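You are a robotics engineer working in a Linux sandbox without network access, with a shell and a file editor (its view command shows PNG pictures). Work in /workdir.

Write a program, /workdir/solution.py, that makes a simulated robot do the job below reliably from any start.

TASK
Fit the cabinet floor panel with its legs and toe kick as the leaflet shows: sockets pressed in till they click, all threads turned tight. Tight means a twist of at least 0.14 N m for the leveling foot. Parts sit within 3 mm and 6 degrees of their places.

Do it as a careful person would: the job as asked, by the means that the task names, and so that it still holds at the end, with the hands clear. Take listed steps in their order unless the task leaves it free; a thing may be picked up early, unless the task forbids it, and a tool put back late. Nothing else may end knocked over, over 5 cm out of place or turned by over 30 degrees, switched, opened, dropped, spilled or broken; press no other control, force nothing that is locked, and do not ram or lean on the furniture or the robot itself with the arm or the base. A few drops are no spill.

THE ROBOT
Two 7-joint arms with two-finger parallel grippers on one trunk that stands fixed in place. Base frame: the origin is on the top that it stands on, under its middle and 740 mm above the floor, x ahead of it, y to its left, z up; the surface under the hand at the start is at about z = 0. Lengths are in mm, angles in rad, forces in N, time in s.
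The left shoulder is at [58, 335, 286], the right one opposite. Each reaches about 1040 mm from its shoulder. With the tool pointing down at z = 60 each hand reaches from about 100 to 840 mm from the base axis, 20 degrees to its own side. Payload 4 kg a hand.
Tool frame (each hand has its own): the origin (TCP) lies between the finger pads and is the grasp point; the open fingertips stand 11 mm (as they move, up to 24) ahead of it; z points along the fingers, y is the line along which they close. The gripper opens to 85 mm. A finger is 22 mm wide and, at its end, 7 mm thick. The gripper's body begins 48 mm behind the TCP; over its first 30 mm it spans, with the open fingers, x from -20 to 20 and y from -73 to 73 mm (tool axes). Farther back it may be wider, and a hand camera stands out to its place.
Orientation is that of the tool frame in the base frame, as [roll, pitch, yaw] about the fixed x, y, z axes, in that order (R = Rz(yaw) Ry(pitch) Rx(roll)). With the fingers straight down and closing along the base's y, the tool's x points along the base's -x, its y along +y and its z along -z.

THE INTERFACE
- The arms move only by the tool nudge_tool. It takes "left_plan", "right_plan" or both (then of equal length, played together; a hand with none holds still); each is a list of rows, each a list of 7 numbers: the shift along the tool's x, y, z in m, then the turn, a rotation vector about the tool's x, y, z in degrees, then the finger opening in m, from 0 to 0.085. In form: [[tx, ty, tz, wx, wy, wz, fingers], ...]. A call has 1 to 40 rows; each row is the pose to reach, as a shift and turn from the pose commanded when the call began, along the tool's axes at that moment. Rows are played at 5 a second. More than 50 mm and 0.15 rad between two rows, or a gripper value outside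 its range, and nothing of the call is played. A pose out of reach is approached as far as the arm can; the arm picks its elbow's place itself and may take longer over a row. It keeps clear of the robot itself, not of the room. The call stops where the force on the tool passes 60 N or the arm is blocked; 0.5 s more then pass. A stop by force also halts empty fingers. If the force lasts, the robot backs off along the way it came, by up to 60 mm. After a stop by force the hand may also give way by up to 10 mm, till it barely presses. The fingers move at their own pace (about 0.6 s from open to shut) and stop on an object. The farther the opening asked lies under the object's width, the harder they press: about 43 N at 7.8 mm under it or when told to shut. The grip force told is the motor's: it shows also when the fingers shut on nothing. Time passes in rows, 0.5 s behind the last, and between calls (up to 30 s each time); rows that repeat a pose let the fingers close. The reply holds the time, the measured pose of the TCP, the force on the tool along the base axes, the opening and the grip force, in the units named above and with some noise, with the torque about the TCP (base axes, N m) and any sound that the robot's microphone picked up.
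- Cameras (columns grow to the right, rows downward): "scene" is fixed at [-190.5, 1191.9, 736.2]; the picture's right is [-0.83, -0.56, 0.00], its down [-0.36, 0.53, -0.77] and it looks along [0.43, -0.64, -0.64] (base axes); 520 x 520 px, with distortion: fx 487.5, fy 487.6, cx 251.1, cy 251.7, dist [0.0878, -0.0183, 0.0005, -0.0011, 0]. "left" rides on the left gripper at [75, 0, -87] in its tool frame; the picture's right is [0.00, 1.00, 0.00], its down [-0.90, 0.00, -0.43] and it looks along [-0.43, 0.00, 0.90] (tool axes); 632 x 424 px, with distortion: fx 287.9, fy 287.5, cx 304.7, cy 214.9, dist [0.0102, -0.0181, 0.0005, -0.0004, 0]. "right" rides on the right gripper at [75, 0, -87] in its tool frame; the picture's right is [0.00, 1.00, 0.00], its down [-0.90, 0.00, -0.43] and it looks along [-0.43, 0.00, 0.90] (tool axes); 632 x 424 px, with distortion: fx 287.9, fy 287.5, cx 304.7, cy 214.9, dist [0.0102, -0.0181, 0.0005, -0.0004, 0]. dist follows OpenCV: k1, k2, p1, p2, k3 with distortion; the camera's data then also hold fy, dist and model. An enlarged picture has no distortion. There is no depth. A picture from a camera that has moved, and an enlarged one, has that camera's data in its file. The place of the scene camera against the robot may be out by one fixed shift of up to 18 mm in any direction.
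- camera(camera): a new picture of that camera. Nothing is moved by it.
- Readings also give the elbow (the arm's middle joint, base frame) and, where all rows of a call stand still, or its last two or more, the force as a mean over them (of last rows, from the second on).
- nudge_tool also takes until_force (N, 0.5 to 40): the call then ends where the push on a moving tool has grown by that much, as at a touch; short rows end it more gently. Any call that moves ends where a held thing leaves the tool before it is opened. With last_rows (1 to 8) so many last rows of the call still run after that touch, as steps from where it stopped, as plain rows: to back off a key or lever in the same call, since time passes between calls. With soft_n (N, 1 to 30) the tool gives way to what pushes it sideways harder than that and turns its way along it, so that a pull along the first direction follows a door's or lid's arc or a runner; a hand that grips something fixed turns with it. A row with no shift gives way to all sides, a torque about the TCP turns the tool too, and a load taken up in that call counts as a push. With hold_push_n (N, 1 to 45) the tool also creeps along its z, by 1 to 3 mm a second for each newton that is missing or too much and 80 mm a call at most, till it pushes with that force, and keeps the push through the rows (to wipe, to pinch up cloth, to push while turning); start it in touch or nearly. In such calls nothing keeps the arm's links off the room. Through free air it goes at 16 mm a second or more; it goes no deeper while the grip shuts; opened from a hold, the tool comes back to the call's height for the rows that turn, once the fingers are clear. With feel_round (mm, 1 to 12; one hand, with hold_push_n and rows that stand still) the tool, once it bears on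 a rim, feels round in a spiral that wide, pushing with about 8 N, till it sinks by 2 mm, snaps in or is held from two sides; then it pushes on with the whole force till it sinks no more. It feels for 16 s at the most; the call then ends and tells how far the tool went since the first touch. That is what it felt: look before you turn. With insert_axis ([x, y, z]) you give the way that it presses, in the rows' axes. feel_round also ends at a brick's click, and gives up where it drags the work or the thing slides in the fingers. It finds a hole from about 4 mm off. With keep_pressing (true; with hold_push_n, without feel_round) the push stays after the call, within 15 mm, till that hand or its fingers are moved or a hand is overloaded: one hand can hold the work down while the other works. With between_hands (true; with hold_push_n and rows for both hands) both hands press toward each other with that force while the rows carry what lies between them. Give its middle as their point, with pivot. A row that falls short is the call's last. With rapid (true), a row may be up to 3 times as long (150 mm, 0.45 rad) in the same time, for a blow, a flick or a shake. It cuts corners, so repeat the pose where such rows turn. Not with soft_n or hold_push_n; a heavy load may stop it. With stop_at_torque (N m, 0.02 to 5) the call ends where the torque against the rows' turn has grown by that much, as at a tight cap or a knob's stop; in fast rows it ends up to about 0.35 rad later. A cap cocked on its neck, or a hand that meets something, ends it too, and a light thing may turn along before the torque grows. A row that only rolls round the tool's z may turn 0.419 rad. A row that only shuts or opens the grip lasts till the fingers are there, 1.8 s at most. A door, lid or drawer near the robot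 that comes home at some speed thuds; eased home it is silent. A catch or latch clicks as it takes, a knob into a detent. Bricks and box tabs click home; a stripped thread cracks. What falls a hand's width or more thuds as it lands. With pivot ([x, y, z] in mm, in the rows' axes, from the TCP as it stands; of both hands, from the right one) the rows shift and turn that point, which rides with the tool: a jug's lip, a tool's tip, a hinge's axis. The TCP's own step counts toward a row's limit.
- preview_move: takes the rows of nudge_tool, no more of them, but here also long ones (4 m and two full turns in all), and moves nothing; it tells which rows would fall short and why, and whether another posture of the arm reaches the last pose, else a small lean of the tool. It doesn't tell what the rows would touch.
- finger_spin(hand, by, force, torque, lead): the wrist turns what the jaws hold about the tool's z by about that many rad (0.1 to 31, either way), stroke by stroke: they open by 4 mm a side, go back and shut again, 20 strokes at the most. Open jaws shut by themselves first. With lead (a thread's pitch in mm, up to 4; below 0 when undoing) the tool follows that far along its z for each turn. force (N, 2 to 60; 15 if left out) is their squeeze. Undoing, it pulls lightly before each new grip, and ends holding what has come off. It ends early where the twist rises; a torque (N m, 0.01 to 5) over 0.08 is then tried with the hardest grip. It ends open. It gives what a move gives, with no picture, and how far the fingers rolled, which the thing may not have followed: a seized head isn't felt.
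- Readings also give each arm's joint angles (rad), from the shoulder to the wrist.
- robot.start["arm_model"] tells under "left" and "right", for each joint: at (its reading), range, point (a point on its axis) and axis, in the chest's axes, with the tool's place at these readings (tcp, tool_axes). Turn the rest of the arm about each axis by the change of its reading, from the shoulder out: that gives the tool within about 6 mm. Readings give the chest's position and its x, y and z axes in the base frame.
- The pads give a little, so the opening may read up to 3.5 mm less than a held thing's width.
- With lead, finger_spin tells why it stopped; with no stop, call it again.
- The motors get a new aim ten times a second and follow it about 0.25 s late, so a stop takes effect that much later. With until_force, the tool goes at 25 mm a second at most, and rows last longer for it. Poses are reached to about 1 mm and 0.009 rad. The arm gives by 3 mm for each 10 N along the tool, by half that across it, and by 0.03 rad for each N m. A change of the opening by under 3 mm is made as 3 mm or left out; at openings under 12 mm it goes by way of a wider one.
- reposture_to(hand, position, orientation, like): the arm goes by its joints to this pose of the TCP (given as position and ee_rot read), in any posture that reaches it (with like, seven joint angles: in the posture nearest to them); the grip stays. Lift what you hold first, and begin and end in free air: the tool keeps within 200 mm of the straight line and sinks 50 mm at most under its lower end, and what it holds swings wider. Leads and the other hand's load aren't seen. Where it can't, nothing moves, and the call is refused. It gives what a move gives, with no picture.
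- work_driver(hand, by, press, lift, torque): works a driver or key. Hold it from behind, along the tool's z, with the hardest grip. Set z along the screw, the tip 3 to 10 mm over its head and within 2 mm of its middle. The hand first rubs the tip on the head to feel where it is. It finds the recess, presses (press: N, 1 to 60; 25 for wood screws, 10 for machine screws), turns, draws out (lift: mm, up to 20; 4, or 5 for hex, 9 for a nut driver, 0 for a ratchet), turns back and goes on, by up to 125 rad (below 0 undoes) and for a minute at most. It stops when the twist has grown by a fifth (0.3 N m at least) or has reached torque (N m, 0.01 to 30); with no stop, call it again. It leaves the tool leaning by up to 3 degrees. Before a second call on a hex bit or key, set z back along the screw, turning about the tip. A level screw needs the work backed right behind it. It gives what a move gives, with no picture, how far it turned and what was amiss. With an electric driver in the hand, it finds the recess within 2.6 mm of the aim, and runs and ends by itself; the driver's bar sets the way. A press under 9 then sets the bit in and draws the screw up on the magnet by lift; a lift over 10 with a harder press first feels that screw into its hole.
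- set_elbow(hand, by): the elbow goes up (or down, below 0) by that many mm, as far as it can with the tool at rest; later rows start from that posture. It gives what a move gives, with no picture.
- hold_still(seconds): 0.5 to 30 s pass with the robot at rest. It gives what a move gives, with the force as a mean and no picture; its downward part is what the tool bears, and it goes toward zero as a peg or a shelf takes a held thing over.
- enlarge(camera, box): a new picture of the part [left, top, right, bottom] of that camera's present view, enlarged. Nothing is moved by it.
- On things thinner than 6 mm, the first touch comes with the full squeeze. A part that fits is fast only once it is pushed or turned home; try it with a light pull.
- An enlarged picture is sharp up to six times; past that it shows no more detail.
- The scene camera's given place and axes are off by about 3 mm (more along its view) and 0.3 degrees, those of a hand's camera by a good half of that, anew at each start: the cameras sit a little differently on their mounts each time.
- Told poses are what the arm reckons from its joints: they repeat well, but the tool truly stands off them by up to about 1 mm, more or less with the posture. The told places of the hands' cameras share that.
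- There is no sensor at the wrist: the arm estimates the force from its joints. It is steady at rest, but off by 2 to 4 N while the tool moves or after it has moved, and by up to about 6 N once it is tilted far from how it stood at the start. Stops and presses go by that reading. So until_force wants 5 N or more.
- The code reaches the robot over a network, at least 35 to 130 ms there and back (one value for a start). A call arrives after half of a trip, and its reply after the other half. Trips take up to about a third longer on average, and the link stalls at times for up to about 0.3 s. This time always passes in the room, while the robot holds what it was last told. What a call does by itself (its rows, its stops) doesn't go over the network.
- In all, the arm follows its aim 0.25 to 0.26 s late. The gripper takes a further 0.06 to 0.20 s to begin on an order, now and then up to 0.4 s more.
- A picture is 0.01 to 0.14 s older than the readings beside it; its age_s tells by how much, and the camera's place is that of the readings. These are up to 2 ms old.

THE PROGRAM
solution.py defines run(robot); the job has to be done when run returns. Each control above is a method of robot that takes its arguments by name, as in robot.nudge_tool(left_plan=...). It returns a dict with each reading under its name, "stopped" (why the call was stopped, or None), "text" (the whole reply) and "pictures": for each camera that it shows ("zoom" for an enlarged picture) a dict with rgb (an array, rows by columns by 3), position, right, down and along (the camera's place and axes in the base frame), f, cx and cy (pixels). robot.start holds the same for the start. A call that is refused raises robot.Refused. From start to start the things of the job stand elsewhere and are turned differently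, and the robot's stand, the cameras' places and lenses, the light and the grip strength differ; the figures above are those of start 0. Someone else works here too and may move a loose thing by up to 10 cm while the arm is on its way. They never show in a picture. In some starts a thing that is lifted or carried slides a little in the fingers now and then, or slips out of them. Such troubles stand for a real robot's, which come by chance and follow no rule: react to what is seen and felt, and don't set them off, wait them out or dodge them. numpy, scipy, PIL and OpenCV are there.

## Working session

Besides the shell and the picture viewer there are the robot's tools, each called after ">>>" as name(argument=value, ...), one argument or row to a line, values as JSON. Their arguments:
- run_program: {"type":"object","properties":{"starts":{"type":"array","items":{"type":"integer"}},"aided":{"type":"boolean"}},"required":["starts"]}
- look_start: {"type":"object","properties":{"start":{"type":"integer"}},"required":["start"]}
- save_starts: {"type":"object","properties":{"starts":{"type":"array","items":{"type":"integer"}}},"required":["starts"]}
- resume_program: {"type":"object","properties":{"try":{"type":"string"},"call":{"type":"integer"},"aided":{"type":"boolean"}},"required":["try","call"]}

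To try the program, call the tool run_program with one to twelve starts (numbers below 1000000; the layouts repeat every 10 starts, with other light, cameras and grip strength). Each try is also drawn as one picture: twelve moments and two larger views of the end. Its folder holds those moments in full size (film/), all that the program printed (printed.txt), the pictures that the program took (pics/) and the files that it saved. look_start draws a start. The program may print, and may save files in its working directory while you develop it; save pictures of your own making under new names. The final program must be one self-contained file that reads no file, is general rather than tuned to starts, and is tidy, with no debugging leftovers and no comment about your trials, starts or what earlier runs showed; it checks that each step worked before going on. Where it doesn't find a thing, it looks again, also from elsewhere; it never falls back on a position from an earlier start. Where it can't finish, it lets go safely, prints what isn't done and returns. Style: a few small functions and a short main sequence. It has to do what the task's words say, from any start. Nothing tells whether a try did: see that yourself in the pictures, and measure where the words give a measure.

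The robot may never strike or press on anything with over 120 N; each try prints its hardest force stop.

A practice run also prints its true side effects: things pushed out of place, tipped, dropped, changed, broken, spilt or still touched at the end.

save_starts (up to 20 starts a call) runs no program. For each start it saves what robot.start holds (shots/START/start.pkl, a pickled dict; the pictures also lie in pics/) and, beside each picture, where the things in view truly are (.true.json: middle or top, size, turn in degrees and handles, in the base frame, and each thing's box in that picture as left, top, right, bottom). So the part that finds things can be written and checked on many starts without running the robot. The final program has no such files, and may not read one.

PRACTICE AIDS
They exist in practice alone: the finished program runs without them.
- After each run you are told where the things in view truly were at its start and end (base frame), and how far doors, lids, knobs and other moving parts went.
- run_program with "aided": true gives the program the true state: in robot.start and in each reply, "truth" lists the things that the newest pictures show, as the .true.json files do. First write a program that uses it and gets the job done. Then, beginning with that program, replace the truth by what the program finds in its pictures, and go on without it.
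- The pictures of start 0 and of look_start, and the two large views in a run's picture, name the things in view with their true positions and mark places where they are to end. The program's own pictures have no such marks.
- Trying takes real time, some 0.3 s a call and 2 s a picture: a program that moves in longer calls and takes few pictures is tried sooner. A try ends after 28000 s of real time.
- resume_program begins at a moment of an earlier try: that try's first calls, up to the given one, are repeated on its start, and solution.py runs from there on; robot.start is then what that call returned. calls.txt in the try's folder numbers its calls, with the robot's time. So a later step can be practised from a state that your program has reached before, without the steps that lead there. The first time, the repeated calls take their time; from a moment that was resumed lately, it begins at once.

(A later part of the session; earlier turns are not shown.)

>>> run_program(
  starts=[61,62,63,64,65,66,67,68,69,70],
)

```text
start 61: the program ran to its end; ended at 1043 s after 501 calls; force stops 0; side effects: none; picture: runs/032_start61/film.png
truly, at the start (base frame, mm): cabinet floor panel middle [342.0, 93.0, 10.0], turned -92.0 degrees; cabinet leg middle [125.0, 48.0, 47.0], turned -108.0 degrees; cabinet leg middle [382.0, -270.0, 47.0], turned -125.0 degrees; cabinet leg middle [210.0, -259.0, 47.0], turned 54.0 degrees; cabinet leg middle [564.0, -250.0, 47.0], turned 47.0 degrees; toe kick middle [350.0, 299.0, 52.0], turned 0.0 degrees; leg socket middle [569.0, 337.0, 21.0], turned -106.0 degrees; leveling foot middle [126.0, -186.0, 16.0], turned -57.0 degrees; leg socket middle [170.0, 432.0, 21.0], turned -172.0 degrees; leveling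 foot middle [113.0, -50.0, 16.0], turned 137.0 degrees; leg socket middle [456.0, 446.0, 21.0], turned -55.0 degrees; leveling foot middle [444.0, -147.0, 16.0], turned -63.0 degrees; leg socket middle [283.0, 470.0, 21.0], turned 112.0 degrees; leveling foot middle [301.0, -180.0, 16.0], turned -136.0 degrees; leaflet middle [593.0, 48.0, 133.0], turned -89.0 degrees; bumper tin middle [425.0, 585.0, 10.0], turned -90.0 degrees
truly, at the end (base frame, mm): cabinet floor panel middle [342.0, 92.0, 10.0], turned -92.0 degrees; cabinet leg middle [273.0, -11.0, 72.0], turned -100.0 degrees; cabinet leg middle [415.0, -16.0, 72.0], turned -88.0 degrees; cabinet leg middle [422.0, 194.0, 72.0], turned 102.0 degrees; cabinet leg middle [281.0, 199.0, 72.0], turned 167.0 degrees; toe kick middle [263.0, 94.0, 65.0], turned -92.0 degrees; leg socket middle [422.0, 194.0, 29.0], turned 120.0 degrees; leveling foot middle [422.0, 194.0, 115.0], turned -22.0 degrees; leg socket middle [280.0, 199.0, 29.0], turned 83.0 degrees; leveling foot middle [273.0, -11.0, 115.0], turned -168.0 degrees; leg socket middle [273.0, -11.0, 29.0], turned -116.0 degrees; leveling foot middle [415.0, -16.0, 115.0], turned 65.0 degrees; leg socket middle [414.0, -16.0, 29.0], turned 36.0 degrees; leveling foot middle [281.0, 199.0, 115.0], turned -75.0 degrees; teal box middle [140.0, 800.0, 2.0], turned -90.0 degrees; teal box right side middle [140.0, 679.0, 2.0], turned to 0.0 degrees (shut 90.0, open 0.0)
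truly, parts that move: teal box right side turns from 90 (shut) to 0 (open) degrees: 0 at the start, 0 to 0 on the way, 0 at the end; teal box lid turns from 90 (shut) to 0 (open) degrees: 0 at the start, 0 to 0 on the way, 0 at the end; teal box back wall turns from 90 (shut) to 0 (open) degrees: -0 at the start, -0 to -0 on the way, -0 at the end; teal box front wall turns from 90 (shut) to 0 (open) degrees: -0 at the start, -0 to -0 on the way, -0 at the end
Done.

start 62: the program ran to its end; ended at 1111 s after 503 calls; force stops 0; side effects: none; picture: runs/032_start62/film.png
truly, at the start (base frame, mm): cabinet floor panel middle [317.0, -6.0, 10.0], turned -91.0 degrees; cabinet leg middle [339.0, -395.0, 47.0], turned 149.0 degrees; cabinet leg middle [148.0, -111.0, 47.0], turned -30.0 degrees; cabinet leg middle [471.0, 27.0, 47.0], turned 9.0 degrees; cabinet leg middle [211.0, -223.0, 47.0], turned 140.0 degrees; toe kick middle [350.0, 199.0, 52.0], turned 0.0 degrees; leg socket middle [176.0, 344.0, 21.0], turned 140.0 degrees; leveling foot middle [191.0, -335.0, 16.0], turned -164.0 degrees; leg socket middle [381.0, 296.0, 21.0], turned -25.0 degrees; leveling foot middle [324.0, -263.0, 16.0], turned -81.0 degrees; leg socket middle [481.0, 290.0, 21.0], turned -155.0 degrees; leveling foot middle [457.0, -276.0, 16.0], turned -111.0 degrees; leg socket middle [420.0, 385.0, 21.0], turned -105.0 degrees; leveling foot middle [418.0, -376.0, 16.0], turned -161.0 degrees; leaflet middle [604.0, -30.0, 133.0], turned -90.0 degrees; bumper tin middle [425.0, 485.0, 10.0], turned -90.0 degrees
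truly, at the end (base frame, mm): cabinet floor panel middle [317.0, -6.0, 10.0], turned -91.0 degrees; cabinet leg middle [392.0, -112.0, 72.0], turned 172.0 degrees; cabinet leg middle [250.0, -110.0, 72.0], turned -76.0 degrees; cabinet leg middle [253.0, 100.0, 72.0], turned 1.0 degrees; cabinet leg middle [395.0, 97.0, 72.0], turned 164.0 degrees; toe kick middle [238.0, -5.0, 65.0], turned -91.0 degrees; leg socket middle [392.0, -113.0, 29.0], turned 125.0 degrees; leveling foot middle [395.0, 97.0, 115.0], turned -175.0 degrees; leg socket middle [250.0, -110.0, 29.0], turned -69.0 degrees; leveling foot middle [253.0, 100.0, 115.0], turned -115.0 degrees; leg socket middle [253.0, 100.0, 29.0], turned 74.0 degrees; leveling foot middle [392.0, -112.0, 115.0], turned -163.0 degrees; leg socket middle [395.0, 97.0, 29.0], turned 165.0 degrees; leveling foot middle [250.0, -110.0, 115.0], turned 176.0 degrees; teal box middle [140.0, 700.0, 2.0], turned -90.0 degrees; teal box left side middle [140.0, 821.0, 2.0], turned to 0.0 degrees (shut 90.0, open 0.0)
truly, parts that move: teal box left side turns from 90 (shut) to 0 (open) degrees: 0 at the start, 0 to 0 on the way, 0 at the end; teal box right lid wing turns from 90 (shut) to 0 (open) degrees: 0 at the start, 0 to 0 on the way, 0 at the end; teal box left lid wing turns from 90 (shut) to 0 (open) degrees: 0 at the start, 0 to 0 on the way, 0 at the end
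Done.

start 63: the program ran to its end; ended at 1422 s after 619 calls; force stops 0; side effects: none; picture: runs/032_start63/film.png
truly, at the start (base frame, mm): cabinet floor panel middle [364.0, -22.0, 10.0], turned -89.0 degrees; cabinet leg middle [453.0, -227.0, 47.0], turned 119.0 degrees; cabinet leg middle [371.0, -223.0, 47.0], turned -89.0 degrees; cabinet leg middle [541.0, -335.0, 47.0], turned -61.0 degrees; toe kick middle [350.0, 199.0, 52.0], turned 0.0 degrees; leg socket middle [280.0, 283.0, 21.0], turned 103.0 degrees; leveling foot middle [156.0, 10.0, 16.0], turned -127.0 degrees; leg socket middle [387.0, 312.0, 21.0], turned -177.0 degrees; leveling foot middle [268.0, -271.0, 16.0], turned -94.0 degrees; leg socket middle [168.0, 335.0, 21.0], turned -147.0 degrees; leveling foot middle [314.0, -348.0, 16.0], turned 84.0 degrees; leg socket middle [572.0, 312.0, 21.0], turned -94.0 degrees; leveling foot middle [390.0, -349.0, 16.0], turned -103.0 degrees; leaflet middle [604.0, -30.0, 133.0], turned -90.0 degrees; bumper tin middle [425.0, 485.0, 10.0], turned -90.0 degrees; wax carton middle [357.0, 485.0, 9.0], turned -88.0 degrees
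truly, at the end (base frame, mm): cabinet floor panel middle [364.0, -19.0, 10.0], turned -88.0 degrees; cabinet leg middle [444.0, -121.0, 72.0], turned 98.0 degrees; cabinet leg middle [294.0, 84.0, 72.0], turned -60.0 degrees; cabinet leg middle [302.0, -126.0, 72.0], turned -45.0 degrees; cabinet leg middle [437.0, 88.0, 72.0], turned -52.0 degrees; toe kick middle [285.0, -22.0, 65.0], turned -88.0 degrees; leg socket middle [444.0, -122.0, 29.0], turned 63.0 degrees; leveling foot middle [294.0, 84.0, 115.0], turned 158.0 degrees; leg socket middle [295.0, 83.0, 29.0], turned 131.0 degrees; leveling foot middle [437.0, 88.0, 115.0], turned -63.0 degrees; leg socket middle [302.0, -126.0, 29.0], turned -100.0 degrees; leveling foot middle [302.0, -126.0, 115.0], turned 71.0 degrees; leg socket middle [436.0, 88.0, 29.0], turned -107.0 degrees; leveling foot middle [444.0, -121.0, 115.0], turned -94.0 degrees; teal box middle [140.0, 700.0, 2.0], turned -90.0 degrees; teal box left side middle [140.0, 821.0, 2.0], turned to 0.0 degrees (shut 90.0, open 0.0)
truly, parts that move: teal box left side turns from 90 (shut) to 0 (open) degrees: 0 at the start, 0 to 0 on the way, 0 at the end; teal box front wall turns from 90 (shut) to 0 (open) degrees: -0 at the start, -0 to -0 on the way, -0 at the end; teal box right lid wing turns from 90 (shut) to 0 (open) degrees: 0 at the start, 0 to 0 on the way, 0 at the end; teal box left back ear turns from 90 (shut) to 0 (open) degrees: 0 at the start, 0 to 0 on the way, 0 at the end; teal box left lid wing turns from 90 (shut) to 0 (open) degrees: 0 at the start, 0 to 0 on the way, 0 at the end
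Looking again: a part slipped out of the fingers.
Looking again: a socket was set down to be gripped anew.
Looking again: a socket was set down to be gripped anew.
Done.

start 64: the program ran to its end; ended at 1151 s after 538 calls; force stops 0; side effects: none; picture: runs/032_start64/film.png
truly, at the start (base frame, mm): cabinet floor panel middle [355.0, -42.0, 10.0], turned -83.0 degrees; cabinet leg middle [105.0, -179.0, 47.0], turned 24.0 degrees; cabinet leg middle [478.0, -369.0, 47.0], turned 155.0 degrees; cabinet leg middle [180.0, -160.0, 47.0], turned 149.0 degrees; cabinet leg middle [156.0, -276.0, 47.0], turned 10.0 degrees; toe kick middle [350.0, 199.0, 52.0], turned 0.0 degrees; leg socket middle [355.0, 360.0, 21.0], turned -14.0 degrees; leveling foot middle [222.0, -280.0, 16.0], turned -19.0 degrees; leg socket middle [113.0, 194.0, 21.0], turned -170.0 degrees; leveling foot middle [402.0, -303.0, 16.0], turned 93.0 degrees; leg socket middle [432.0, 279.0, 21.0], turned 5.0 degrees; leveling foot middle [325.0, -290.0, 16.0], turned 119.0 degrees; leg socket middle [458.0, 360.0, 21.0], turned 87.0 degrees; leveling foot middle [328.0, -381.0, 16.0], turned 110.0 degrees; leaflet middle [604.0, -30.0, 133.0], turned -90.0 degrees; wall tile middle [455.0, -483.0, 5.0], turned -89.0 degrees
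truly, at the end (base frame, mm): cabinet floor panel middle [355.0, -43.0, 10.0], turned -83.0 degrees; cabinet leg middle [418.0, 70.0, 72.0], turned 51.0 degrees; cabinet leg middle [303.0, -155.0, 72.0], turned 155.0 degrees; cabinet leg middle [444.0, -137.0, 72.0], turned -174.0 degrees; cabinet leg middle [277.0, 54.0, 72.0], turned -75.0 degrees; toe kick middle [276.0, -52.0, 65.0], turned -83.0 degrees; leg socket middle [418.0, 71.0, 29.0], turned -60.0 degrees; leveling foot middle [418.0, 70.0, 115.0], turned 22.0 degrees; leg socket middle [444.0, -138.0, 29.0], turned 62.0 degrees; leveling foot middle [444.0, -137.0, 115.0], turned 123.0 degrees; leg socket middle [277.0, 53.0, 29.0], turned 3.0 degrees; leveling foot middle [303.0, -155.0, 115.0], turned 51.0 degrees; leg socket middle [303.0, -155.0, 29.0], turned -33.0 degrees; leveling foot middle [277.0, 54.0, 115.0], turned 101.0 degrees; teal box middle [140.0, 700.0, 2.0], turned -90.0 degrees; teal box back wall middle [252.0, 700.0, 2.0], turned to -0.0 degrees (shut 90.0, open 0.0)
truly, parts that move: teal box front wall turns from 90 (shut) to 0 (open) degrees: -0 at the start, -0 to -0 on the way, -0 at the end; teal box right lid wing turns from 90 (shut) to 0 (open) degrees: 0 at the start, 0 to 0 on the way, 0 at the end; teal box lid turns from 90 (shut) to 0 (open) degrees: 0 at the start, 0 to 0 on the way, 0 at the end; teal box left lid wing turns from 90 (shut) to 0 (open) degrees: 0 at the start, 0 to 0 on the way, 0 at the end; teal box left side turns from 90 (shut) to 0 (open) degrees: 0 at the start, 0 to 0 on the way, 0 at the end; teal box back wall turns from 90 (shut) to 0 (open) degrees: -0 at the start, -0 to -0 on the way, -0 at the end
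Looking again: a part slipped out of the fingers.
Done.

start 65: the program ran to its end; ended at 1059 s after 504 calls; force stops 0; side effects: none; picture: runs/032_start65/film.png
truly, at the start (base frame, mm): cabinet floor panel middle [339.0, -61.0, 10.0], turned -90.0 degrees; cabinet leg middle [337.0, -308.0, 47.0], turned -17.0 degrees; cabinet leg middle [261.0, -305.0, 47.0], turned -103.0 degrees; cabinet leg middle [202.0, -374.0, 47.0], turned 72.0 degrees; cabinet leg middle [434.0, -253.0, 47.0], turned 136.0 degrees; toe kick middle [350.0, 199.0, 52.0], turned 0.0 degrees; leg socket middle [177.0, 322.0, 21.0], turned 149.0 degrees; leveling foot middle [155.0, -151.0, 16.0], turned 107.0 degrees; leg socket middle [145.0, -18.0, 21.0], turned 25.0 degrees; leveling foot middle [367.0, -376.0, 16.0], turned 105.0 degrees; leg socket middle [334.0, 338.0, 21.0], turned 150.0 degrees; leveling foot middle [65.0, -160.0, 16.0], turned -153.0 degrees; leg socket middle [542.0, 308.0, 21.0], turned 165.0 degrees; leveling foot middle [530.0, -335.0, 16.0], turned -56.0 degrees; leaflet middle [604.0, -30.0, 133.0], turned -90.0 degrees; wall tile middle [455.0, -483.0, 5.0], turned -89.0 degrees
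truly, at the end (base frame, mm): cabinet floor panel middle [339.0, -62.0, 10.0], turned -90.0 degrees; cabinet leg middle [273.0, 43.0, 72.0], turned 41.0 degrees; cabinet leg middle [415.0, -167.0, 72.0], turned -91.0 degrees; cabinet leg middle [273.0, -167.0, 72.0], turned 109.0 degrees; cabinet leg middle [415.0, 43.0, 72.0], turned -144.0 degrees; toe kick middle [259.0, -63.0, 65.0], turned -90.0 degrees; leg socket middle [415.0, -167.0, 29.0], turned -152.0 degrees; leveling foot middle [273.0, 43.0, 115.0], turned -104.0 degrees; leg socket middle [273.0, -167.0, 29.0], turned 39.0 degrees; leveling foot middle [415.0, -167.0, 115.0], turned 131.0 degrees; leg socket middle [272.0, 43.0, 29.0], turned 90.0 degrees; leveling foot middle [415.0, 43.0, 115.0], turned -12.0 degrees; leg socket middle [414.0, 43.0, 29.0], turned 164.0 degrees; leveling foot middle [273.0, -167.0, 115.0], turned -32.0 degrees; teal box middle [140.0, 700.0, 2.0], turned -90.0 degrees; teal box left side middle [140.0, 821.0, 2.0], turned to 0.0 degrees (shut 90.0, open 0.0)
truly, parts that move: teal box left side turns from 90 (shut) to 0 (open) degrees: 0 at the start, 0 to 0 on the way, 0 at the end; teal box right lid wing turns from 90 (shut) to 0 (open) degrees: 0 at the start, 0 to 0 on the way, 0 at the end; teal box left lid wing turns from 90 (shut) to 0 (open) degrees: 0 at the start, 0 to 0 on the way, 0 at the end
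Done.

start 66: the program ran to its end; ended at 1067 s after 504 calls; force stops 0; side effects: none; picture: runs/032_start66/film.png
truly, at the start (base frame, mm): cabinet floor panel middle [333.0, 199.0, 10.0], turned -91.0 degrees; cabinet leg middle [430.0, -32.0, 47.0], turned 51.0 degrees; cabinet leg middle [244.0, 2.0, 47.0], turned 29.0 degrees; cabinet leg middle [328.0, -39.0, 47.0], turned 95.0 degrees; toe kick middle [350.0, 399.0, 52.0], turned 0.0 degrees; leg socket middle [278.0, 516.0, 21.0], turned 178.0 degrees; leveling foot middle [103.0, -162.0, 16.0], turned -63.0 degrees; leg socket middle [401.0, 594.0, 21.0], turned 7.0 degrees; leveling foot middle [249.0, -139.0, 16.0], turned 161.0 degrees; leg socket middle [397.0, 479.0, 21.0], turned -180.0 degrees; leveling foot middle [108.0, 14.0, 16.0], turned -23.0 degrees; leg socket middle [504.0, 534.0, 21.0], turned -116.0 degrees; leveling foot middle [592.0, -103.0, 16.0], turned 28.0 degrees; bumper tin middle [425.0, 685.0, 10.0], turned -90.0 degrees; leaflet middle [604.0, 170.0, 133.0], turned -90.0 degrees; wax carton middle [357.0, 685.0, 9.0], turned -88.0 degrees
truly, at the end (base frame, mm): cabinet floor panel middle [333.0, 199.0, 10.0], turned -91.0 degrees; cabinet leg middle [270.0, 305.0, 72.0], turned -1.0 degrees; cabinet leg middle [412.0, 302.0, 72.0], turned 30.0 degrees; cabinet leg middle [407.0, 92.0, 72.0], turned 91.0 degrees; cabinet leg middle [265.0, 96.0, 72.0], turned 94.0 degrees; toe kick middle [253.0, 200.0, 65.0], turned -91.0 degrees; leg socket middle [407.0, 92.0, 29.0], turned 104.0 degrees; leveling foot middle [412.0, 302.0, 115.0], turned -9.0 degrees; leg socket middle [265.0, 95.0, 29.0], turned -99.0 degrees; leveling foot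 middle [407.0, 92.0, 115.0], turned -121.0 degrees; leg socket middle [270.0, 305.0, 29.0], turned 30.0 degrees; leveling foot middle [270.0, 305.0, 115.0], turned -31.0 degrees; leg socket middle [412.0, 302.0, 29.0], turned -105.0 degrees; leveling foot middle [265.0, 96.0, 115.0], turned 86.0 degrees; teal box right side middle [140.0, 779.0, 2.0], turned to 0.0 degrees (shut 90.0, open 0.0); hinge pack middle [215.0, 685.0, 11.0], turned -87.0 degrees
truly, parts that move: teal box right side turns from 90 (shut) to 0 (open) degrees: 0 at the start, 0 to 0 on the way, 0 at the end; teal box right front ear turns from 90 (shut) to 0 (open) degrees: -0 at the start, -0 to -0 on the way, -0 at the end; teal box right back ear turns from 90 (shut) to 0 (open) degrees: 0 at the start, 0 to 0 on the way, 0 at the end; teal box right lid wing turns from 90 (shut) to 0 (open) degrees: 0 at the start, 0 to 0 on the way, 0 at the end; teal box lid turns from 90 (shut) to 0 (open) degrees: 0 at the start, 0 to 0 on the way, 0 at the end
Done.

start 67: the program ran to its end; ended at 1556 s after 678 calls; force stops 0; side effects: none; picture: runs/032_start67/film.png
truly, at the start (base frame, mm): cabinet floor panel middle [320.0, 167.0, 10.0], turned -89.0 degrees; cabinet leg middle [104.0, -35.0, 47.0], turned 143.0 degrees; cabinet leg middle [189.0, -29.0, 47.0], turned 3.0 degrees; cabinet leg middle [152.0, 98.0, 47.0], turned 8.0 degrees; cabinet leg middle [469.0, -136.0, 47.0], turned 96.0 degrees; toe kick middle [350.0, 399.0, 52.0], turned 0.0 degrees; leg socket middle [252.0, 492.0, 21.0], turned 24.0 degrees; leveling foot middle [37.0, -109.0, 16.0], turned 52.0 degrees; leg socket middle [102.0, 514.0, 21.0], turned 50.0 degrees; leveling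 foot middle [229.0, -97.0, 16.0], turned 61.0 degrees; leg socket middle [316.0, 580.0, 21.0], turned 175.0 degrees; leveling foot middle [400.0, -82.0, 16.0], turned 66.0 degrees; leg socket middle [580.0, 446.0, 21.0], turned 9.0 degrees; leveling foot middle [566.0, -118.0, 16.0], turned -63.0 degrees; leaflet middle [604.0, 170.0, 133.0], turned -90.0 degrees; bumper tin middle [425.0, 685.0, 10.0], turned -90.0 degrees
truly, at the end (base frame, mm): cabinet floor panel middle [319.0, 166.0, 10.0], turned -89.0 degrees; cabinet leg middle [251.0, 270.0, 72.0], turned 121.0 degrees; cabinet leg middle [393.0, 273.0, 72.0], turned 10.0 degrees; cabinet leg middle [397.0, 63.0, 72.0], turned 20.0 degrees; cabinet leg middle [255.0, 60.0, 72.0], turned 105.0 degrees; toe kick middle [239.0, 165.0, 65.0], turned -89.0 degrees; leg socket middle [397.0, 63.0, 29.0], turned -86.0 degrees; leveling foot middle [255.0, 60.0, 115.0], turned 108.0 degrees; leg socket middle [393.0, 273.0, 29.0], turned 57.0 degrees; leveling foot middle [251.0, 270.0, 115.0], turned 113.0 degrees; leg socket middle [255.0, 60.0, 29.0], turned 43.0 degrees; leveling foot middle [397.0, 63.0, 115.0], turned 48.0 degrees; leg socket middle [251.0, 270.0, 29.0], turned -138.0 degrees; leveling foot middle [393.0, 273.0, 115.0], turned -26.0 degrees; teal box right side middle [140.0, 779.0, 2.0], turned to 0.0 degrees (shut 90.0, open 0.0); hinge pack middle [215.0, 685.0, 11.0], turned -87.0 degrees
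truly, parts that move: teal box right side turns from 90 (shut) to 0 (open) degrees: 0 at the start, 0 to 0 on the way, 0 at the end; teal box right front ear turns from 90 (shut) to 0 (open) degrees: -0 at the start, -0 to -0 on the way, -0 at the end; teal box right lid wing turns from 90 (shut) to 0 (open) degrees: 0 at the start, 0 to 0 on the way, 0 at the end; teal box lid turns from 90 (shut) to 0 (open) degrees: 0 at the start, 0 to 0 on the way, 0 at the end
Looking again: a socket is not where it was seen.
Looking again: a part slipped out of the fingers.
Looking again: a socket was set down to be gripped anew.
Looking again: a socket was set down to be gripped anew.
Looking again: a socket was set down to be gripped anew.
Done.

start 68: the program ran to its end; ended at 1322 s after 608 calls; force stops 0; side effects: none; picture: runs/032_start68/film.png
truly, at the start (base frame, mm): cabinet floor panel middle [308.0, 377.0, 10.0], turned -93.0 degrees; cabinet leg middle [254.0, 163.0, 47.0], turned 150.0 degrees; cabinet leg middle [403.0, 17.0, 47.0], turned 15.0 degrees; cabinet leg middle [570.0, 117.0, 47.0], turned 17.0 degrees; cabinet leg middle [596.0, 47.0, 47.0], turned 26.0 degrees; toe kick middle [335.0, 584.0, 46.0], turned 180.0 degrees; leg socket middle [139.0, 682.0, 21.0], turned 5.0 degrees; leveling foot middle [499.0, 99.0, 16.0], turned 84.0 degrees; leg socket middle [229.0, 697.0, 21.0], turned 121.0 degrees; leveling foot middle [19.0, 174.0, 16.0], turned -71.0 degrees; leg socket middle [411.0, 779.0, 21.0], turned -121.0 degrees; leveling foot middle [190.0, 50.0, 16.0], turned -58.0 degrees; leg socket middle [548.0, 740.0, 21.0], turned -174.0 degrees; leveling foot middle [400.0, 156.0, 16.0], turned -136.0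 degrees; leaflet middle [604.0, 370.0, 133.0], turned -90.0 degrees; wall tile middle [375.0, -83.0, 5.0], turned -88.0 degrees
truly, at the end (base frame, mm): cabinet floor panel middle [309.0, 376.0, 10.0], turned -93.0 degrees; cabinet leg middle [390.0, 478.0, 72.0], turned -145.0 degrees; cabinet leg middle [248.0, 485.0, 72.0], turned 82.0 degrees; cabinet leg middle [238.0, 275.0, 72.0], turned 69.0 degrees; cabinet leg middle [380.0, 268.0, 72.0], turned 37.0 degrees; toe kick middle [229.0, 380.0, 65.0], turned -93.0 degrees; leg socket middle [238.0, 275.0, 29.0], turned -104.0 degrees; leveling foot middle [248.0, 485.0, 115.0], turned 147.0 degrees; leveling foot middle [238.0, 275.0, 115.0], turned -109.0 degrees; leg socket middle [380.0, 268.0, 29.0], turned 165.0 degrees; leveling foot middle [380.0, 268.0, 115.0], turned -33.0 degrees; leg socket middle [390.0, 477.0, 29.0], turned 171.0 degrees; leveling foot middle [390.0, 478.0, 115.0], turned -56.0 degrees; hinge pack middle [215.0, 885.0, 11.0], turned -87.0 degrees; teal box right side middle [140.0, 979.0, 2.0], turned to 0.0 degrees (shut 90.0, open 0.0)
truly, parts that move: teal box right side turns from 90 (shut) to 0 (open) degrees: 0 at the start, 0 to 0 on the way, 0 at the end; teal box right back ear turns from 90 (shut) to 0 (open) degrees: 0 at the start, 0 to 0 on the way, 0 at the end
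Looking again: a socket is not where it was seen.
Looking again: a part slipped out of the fingers.
Looking again: the right arm found no way.
Done.

start 69: the program ran to its end; ended at 1093 s after 513 calls; force stops 0; side effects: none; picture: runs/032_start69/film.png
truly, at the start (base frame, mm): cabinet floor panel middle [364.0, -23.0, 10.0], turned -93.0 degrees; cabinet leg middle [399.0, -274.0, 47.0], turned 82.0 degrees; cabinet leg middle [93.0, -83.0, 47.0], turned 90.0 degrees; cabinet leg middle [450.0, -226.0, 47.0], turned -3.0 degrees; toe kick middle [350.0, 199.0, 52.0], turned 0.0 degrees; leg socket middle [152.0, 357.0, 21.0], turned -82.0 degrees; leveling foot middle [218.0, -229.0, 16.0], turned 10.0 degrees; leg socket middle [143.0, 237.0, 21.0], turned 95.0 degrees; leveling foot middle [331.0, -268.0, 16.0], turned -141.0 degrees; leg socket middle [418.0, 303.0, 21.0], turned 41.0 degrees; leveling foot middle [273.0, -374.0, 16.0], turned 92.0 degrees; leg socket middle [601.0, 270.0, 21.0], turned 64.0 degrees; leveling foot middle [617.0, -311.0, 16.0], turned 111.0 degrees; leaflet middle [604.0, -30.0, 133.0], turned -90.0 degrees; bumper tin middle [425.0, 485.0, 10.0], turned -90.0 degrees; wax carton middle [357.0, 485.0, 9.0], turned -88.0 degrees
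truly, at the end (base frame, mm): cabinet floor panel middle [364.0, -24.0, 10.0], turned -93.0 degrees; cabinet leg middle [446.0, 77.0, 72.0], turned -119.0 degrees; cabinet leg middle [435.0, -132.0, 72.0], turned 83.0 degrees; cabinet leg middle [293.0, -125.0, 72.0], turned 127.0 degrees; cabinet leg middle [304.0, 85.0, 72.0], turned 67.0 degrees; toe kick middle [285.0, -20.0, 65.0], turned -93.0 degrees; leg socket middle [304.0, 84.0, 29.0], turned 173.0 degrees; leveling foot middle [446.0, 77.0, 115.0], turned 59.0 degrees; leg socket middle [435.0, -133.0, 29.0], turned 168.0 degrees; leveling foot middle [304.0, 85.0, 115.0], turned -175.0 degrees; leg socket middle [446.0, 77.0, 29.0], turned -3.0 degrees; leveling foot middle [435.0, -132.0, 115.0], turned 122.0 degrees; leg socket middle [293.0, -125.0, 29.0], turned -42.0 degrees; leveling foot middle [293.0, -125.0, 115.0], turned 164.0 degrees; teal box middle [140.0, 700.0, 2.0], turned -90.0 degrees; teal box left side middle [140.0, 821.0, 2.0], turned to 0.0 degrees (shut 90.0, open 0.0)
truly, parts that move: teal box left side turns from 90 (shut) to 0 (open) degrees: 0 at the start, 0 to 0 on the way, 0 at the end; teal box front wall turns from 90 (shut) to 0 (open) degrees: -0 at the start, -0 to -0 on the way, -0 at the end; teal box right lid wing turns from 90 (shut) to 0 (open) degrees: 0 at the start, 0 to 0 on the way, 0 at the end; teal box left lid wing turns from 90 (shut) to 0 (open) degrees: 0 at the start, 0 to 0 on the way, 0 at the end; teal box right back ear turns from 90 (shut) to 0 (open) degrees: 0 at the start, 0 to 0 on the way, 0 at the end; teal box right side turns from 90 (shut) to 0 (open) degrees: 0 at the start, 0 to 0 on the way, 0 at the end
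Done.

start 70: the program ran to its end; ended at 1100 s after 528 calls; force stops 0; side effects: none; picture: runs/032_start70/film.png
truly, at the start (base frame, mm): cabinet floor panel middle [256.0, 536.0, 10.0], turned -88.0 degrees; cabinet leg middle [394.0, 165.0, 47.0], turned -41.0 degrees; cabinet leg middle [424.0, 575.0, 47.0], turned 86.0 degrees; cabinet leg middle [340.0, 286.0, 47.0], turned -98.0 degrees; cabinet leg middle [254.0, 306.0, 47.0], turned 91.0 degrees; toe kick middle [300.0, 749.0, 52.0], turned 0.0 degrees; leg socket middle [40.0, 790.0, 21.0], turned -139.0 degrees; leveling foot middle [52.0, 605.0, 16.0], turned 13.0 degrees; leg socket middle [229.0, 904.0, 21.0], turned 117.0 degrees; leveling foot middle [426.0, 247.0, 16.0], turned -131.0 degrees; leg socket middle [328.0, 919.0, 21.0], turned -34.0 degrees; leveling foot middle [218.0, 210.0, 16.0], turned 117.0 degrees; leg socket middle [543.0, 790.0, 21.0], turned -108.0 degrees; leveling foot middle [531.0, 202.0, 16.0], turned -32.0 degrees; leaflet middle [554.0, 520.0, 133.0], turned -90.0 degrees; wall tile middle [405.0, 67.0, 5.0], turned -89.0 degrees
truly, at the end (base frame, mm): cabinet floor panel middle [256.0, 537.0, 10.0], turned -88.0 degrees; cabinet leg middle [329.0, 644.0, 72.0], turned 43.0 degrees; cabinet leg middle [187.0, 640.0, 72.0], turned -24.0 degrees; cabinet leg middle [335.0, 434.0, 72.0], turned -92.0 degrees; cabinet leg middle [193.0, 430.0, 72.0], turned 175.0 degrees; toe kick middle [176.0, 536.0, 65.0], turned -88.0 degrees; leg socket middle [335.0, 434.0, 29.0], turned 147.0 degrees; leveling foot middle [335.0, 434.0, 115.0], turned -131.0 degrees; leg socket middle [329.0, 644.0, 29.0], turned 102.0 degrees; leveling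 foot middle [187.0, 640.0, 115.0], turned -151.0 degrees; leg socket middle [187.0, 640.0, 29.0], turned -34.0 degrees; leveling foot middle [193.0, 430.0, 115.0], turned -162.0 degrees; leg socket middle [193.0, 430.0, 29.0], turned 141.0 degrees; leveling foot middle [329.0, 644.0, 115.0], turned 37.0 degrees
Done.
```

View /workdir/runs/032_start68/film.png

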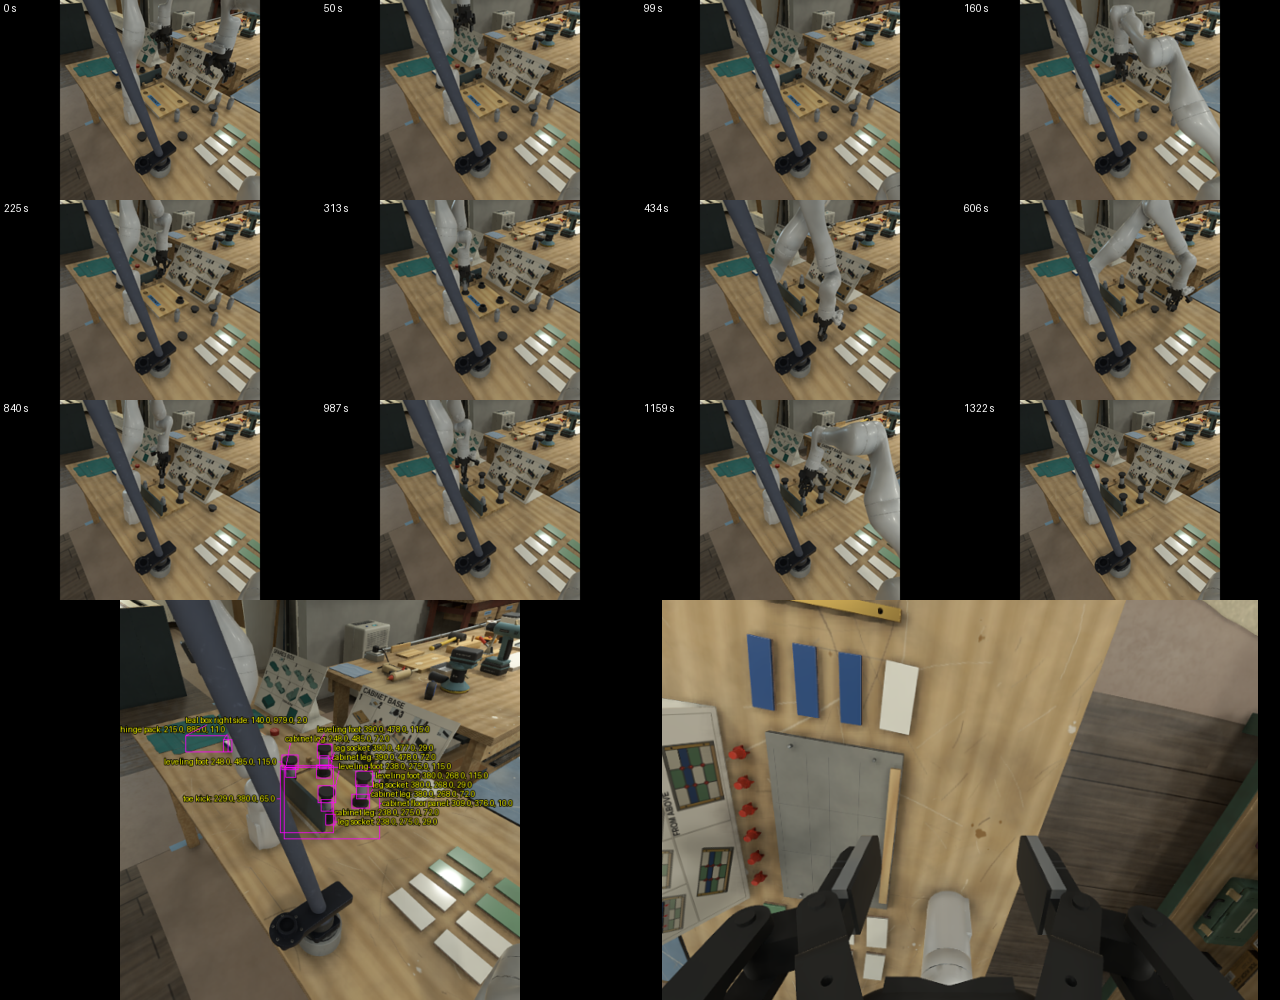

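View /workdir/runs/032_start67/film.png

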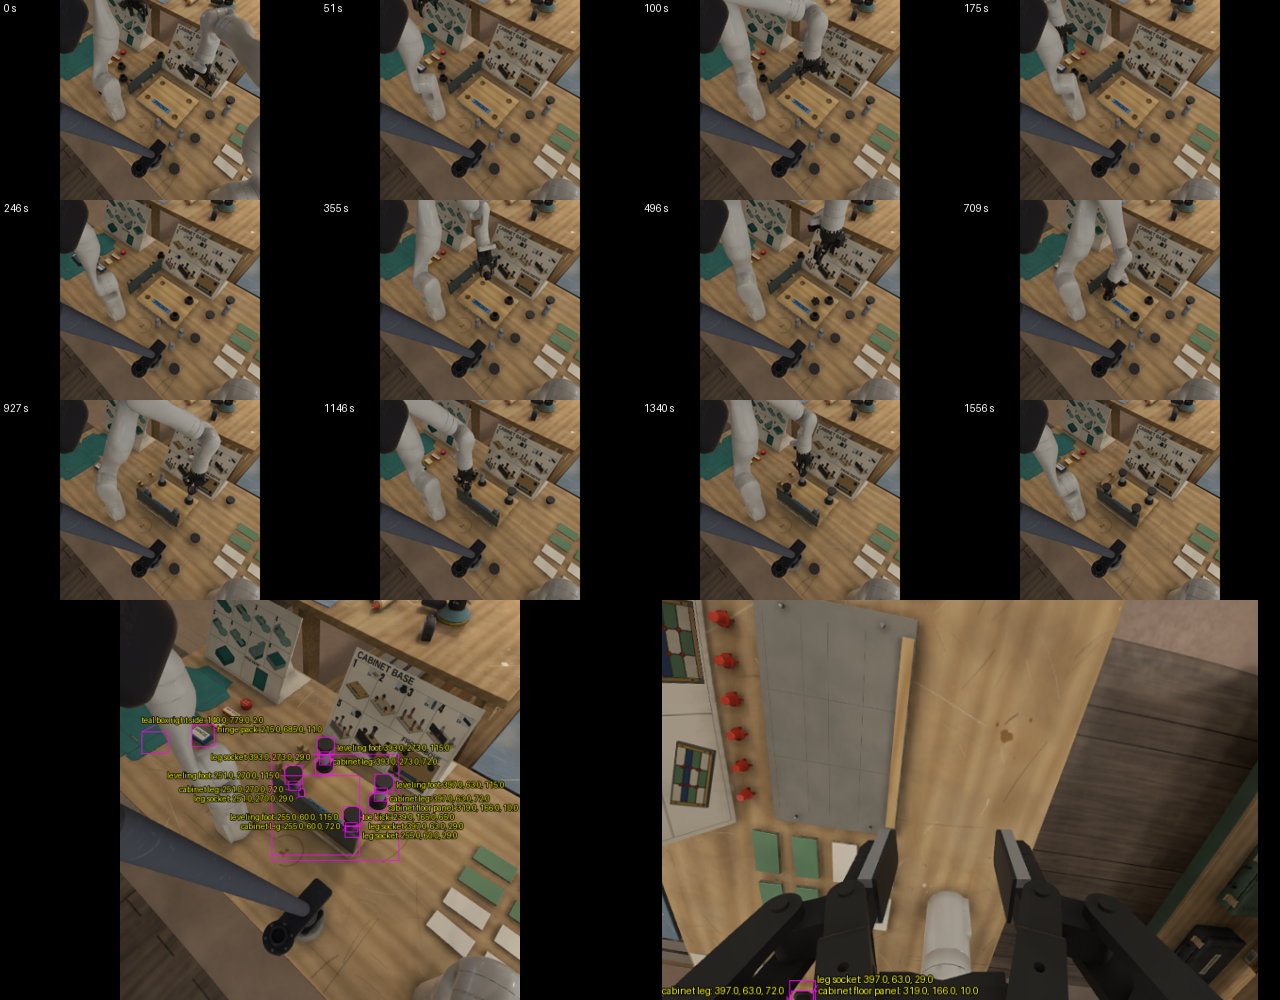

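```bash
cd /workdir; ls runs/032_start68 runs/032_start68/film; ls runs/032_start68/pics | tail -8; cmp solution.py runs/032_start68/solution.py && echo same
```

```text
runs/032_start68:
calls.txt
film
film.png
pics
printed.txt
solution.py

runs/032_start68/film:
00_0s.png
01_50s.png
02_99s.png
03_160s.png
04_225s.png
05_313s.png
06_434s.png
07_606s.png
08_840s.png
09_987s.png
10_1159s.png
11_1322s.png
585_right.json
585_right.png
587_right.json
587_right.png
595_right.json
595_right.png
604_left.json
604_left.png
same
```

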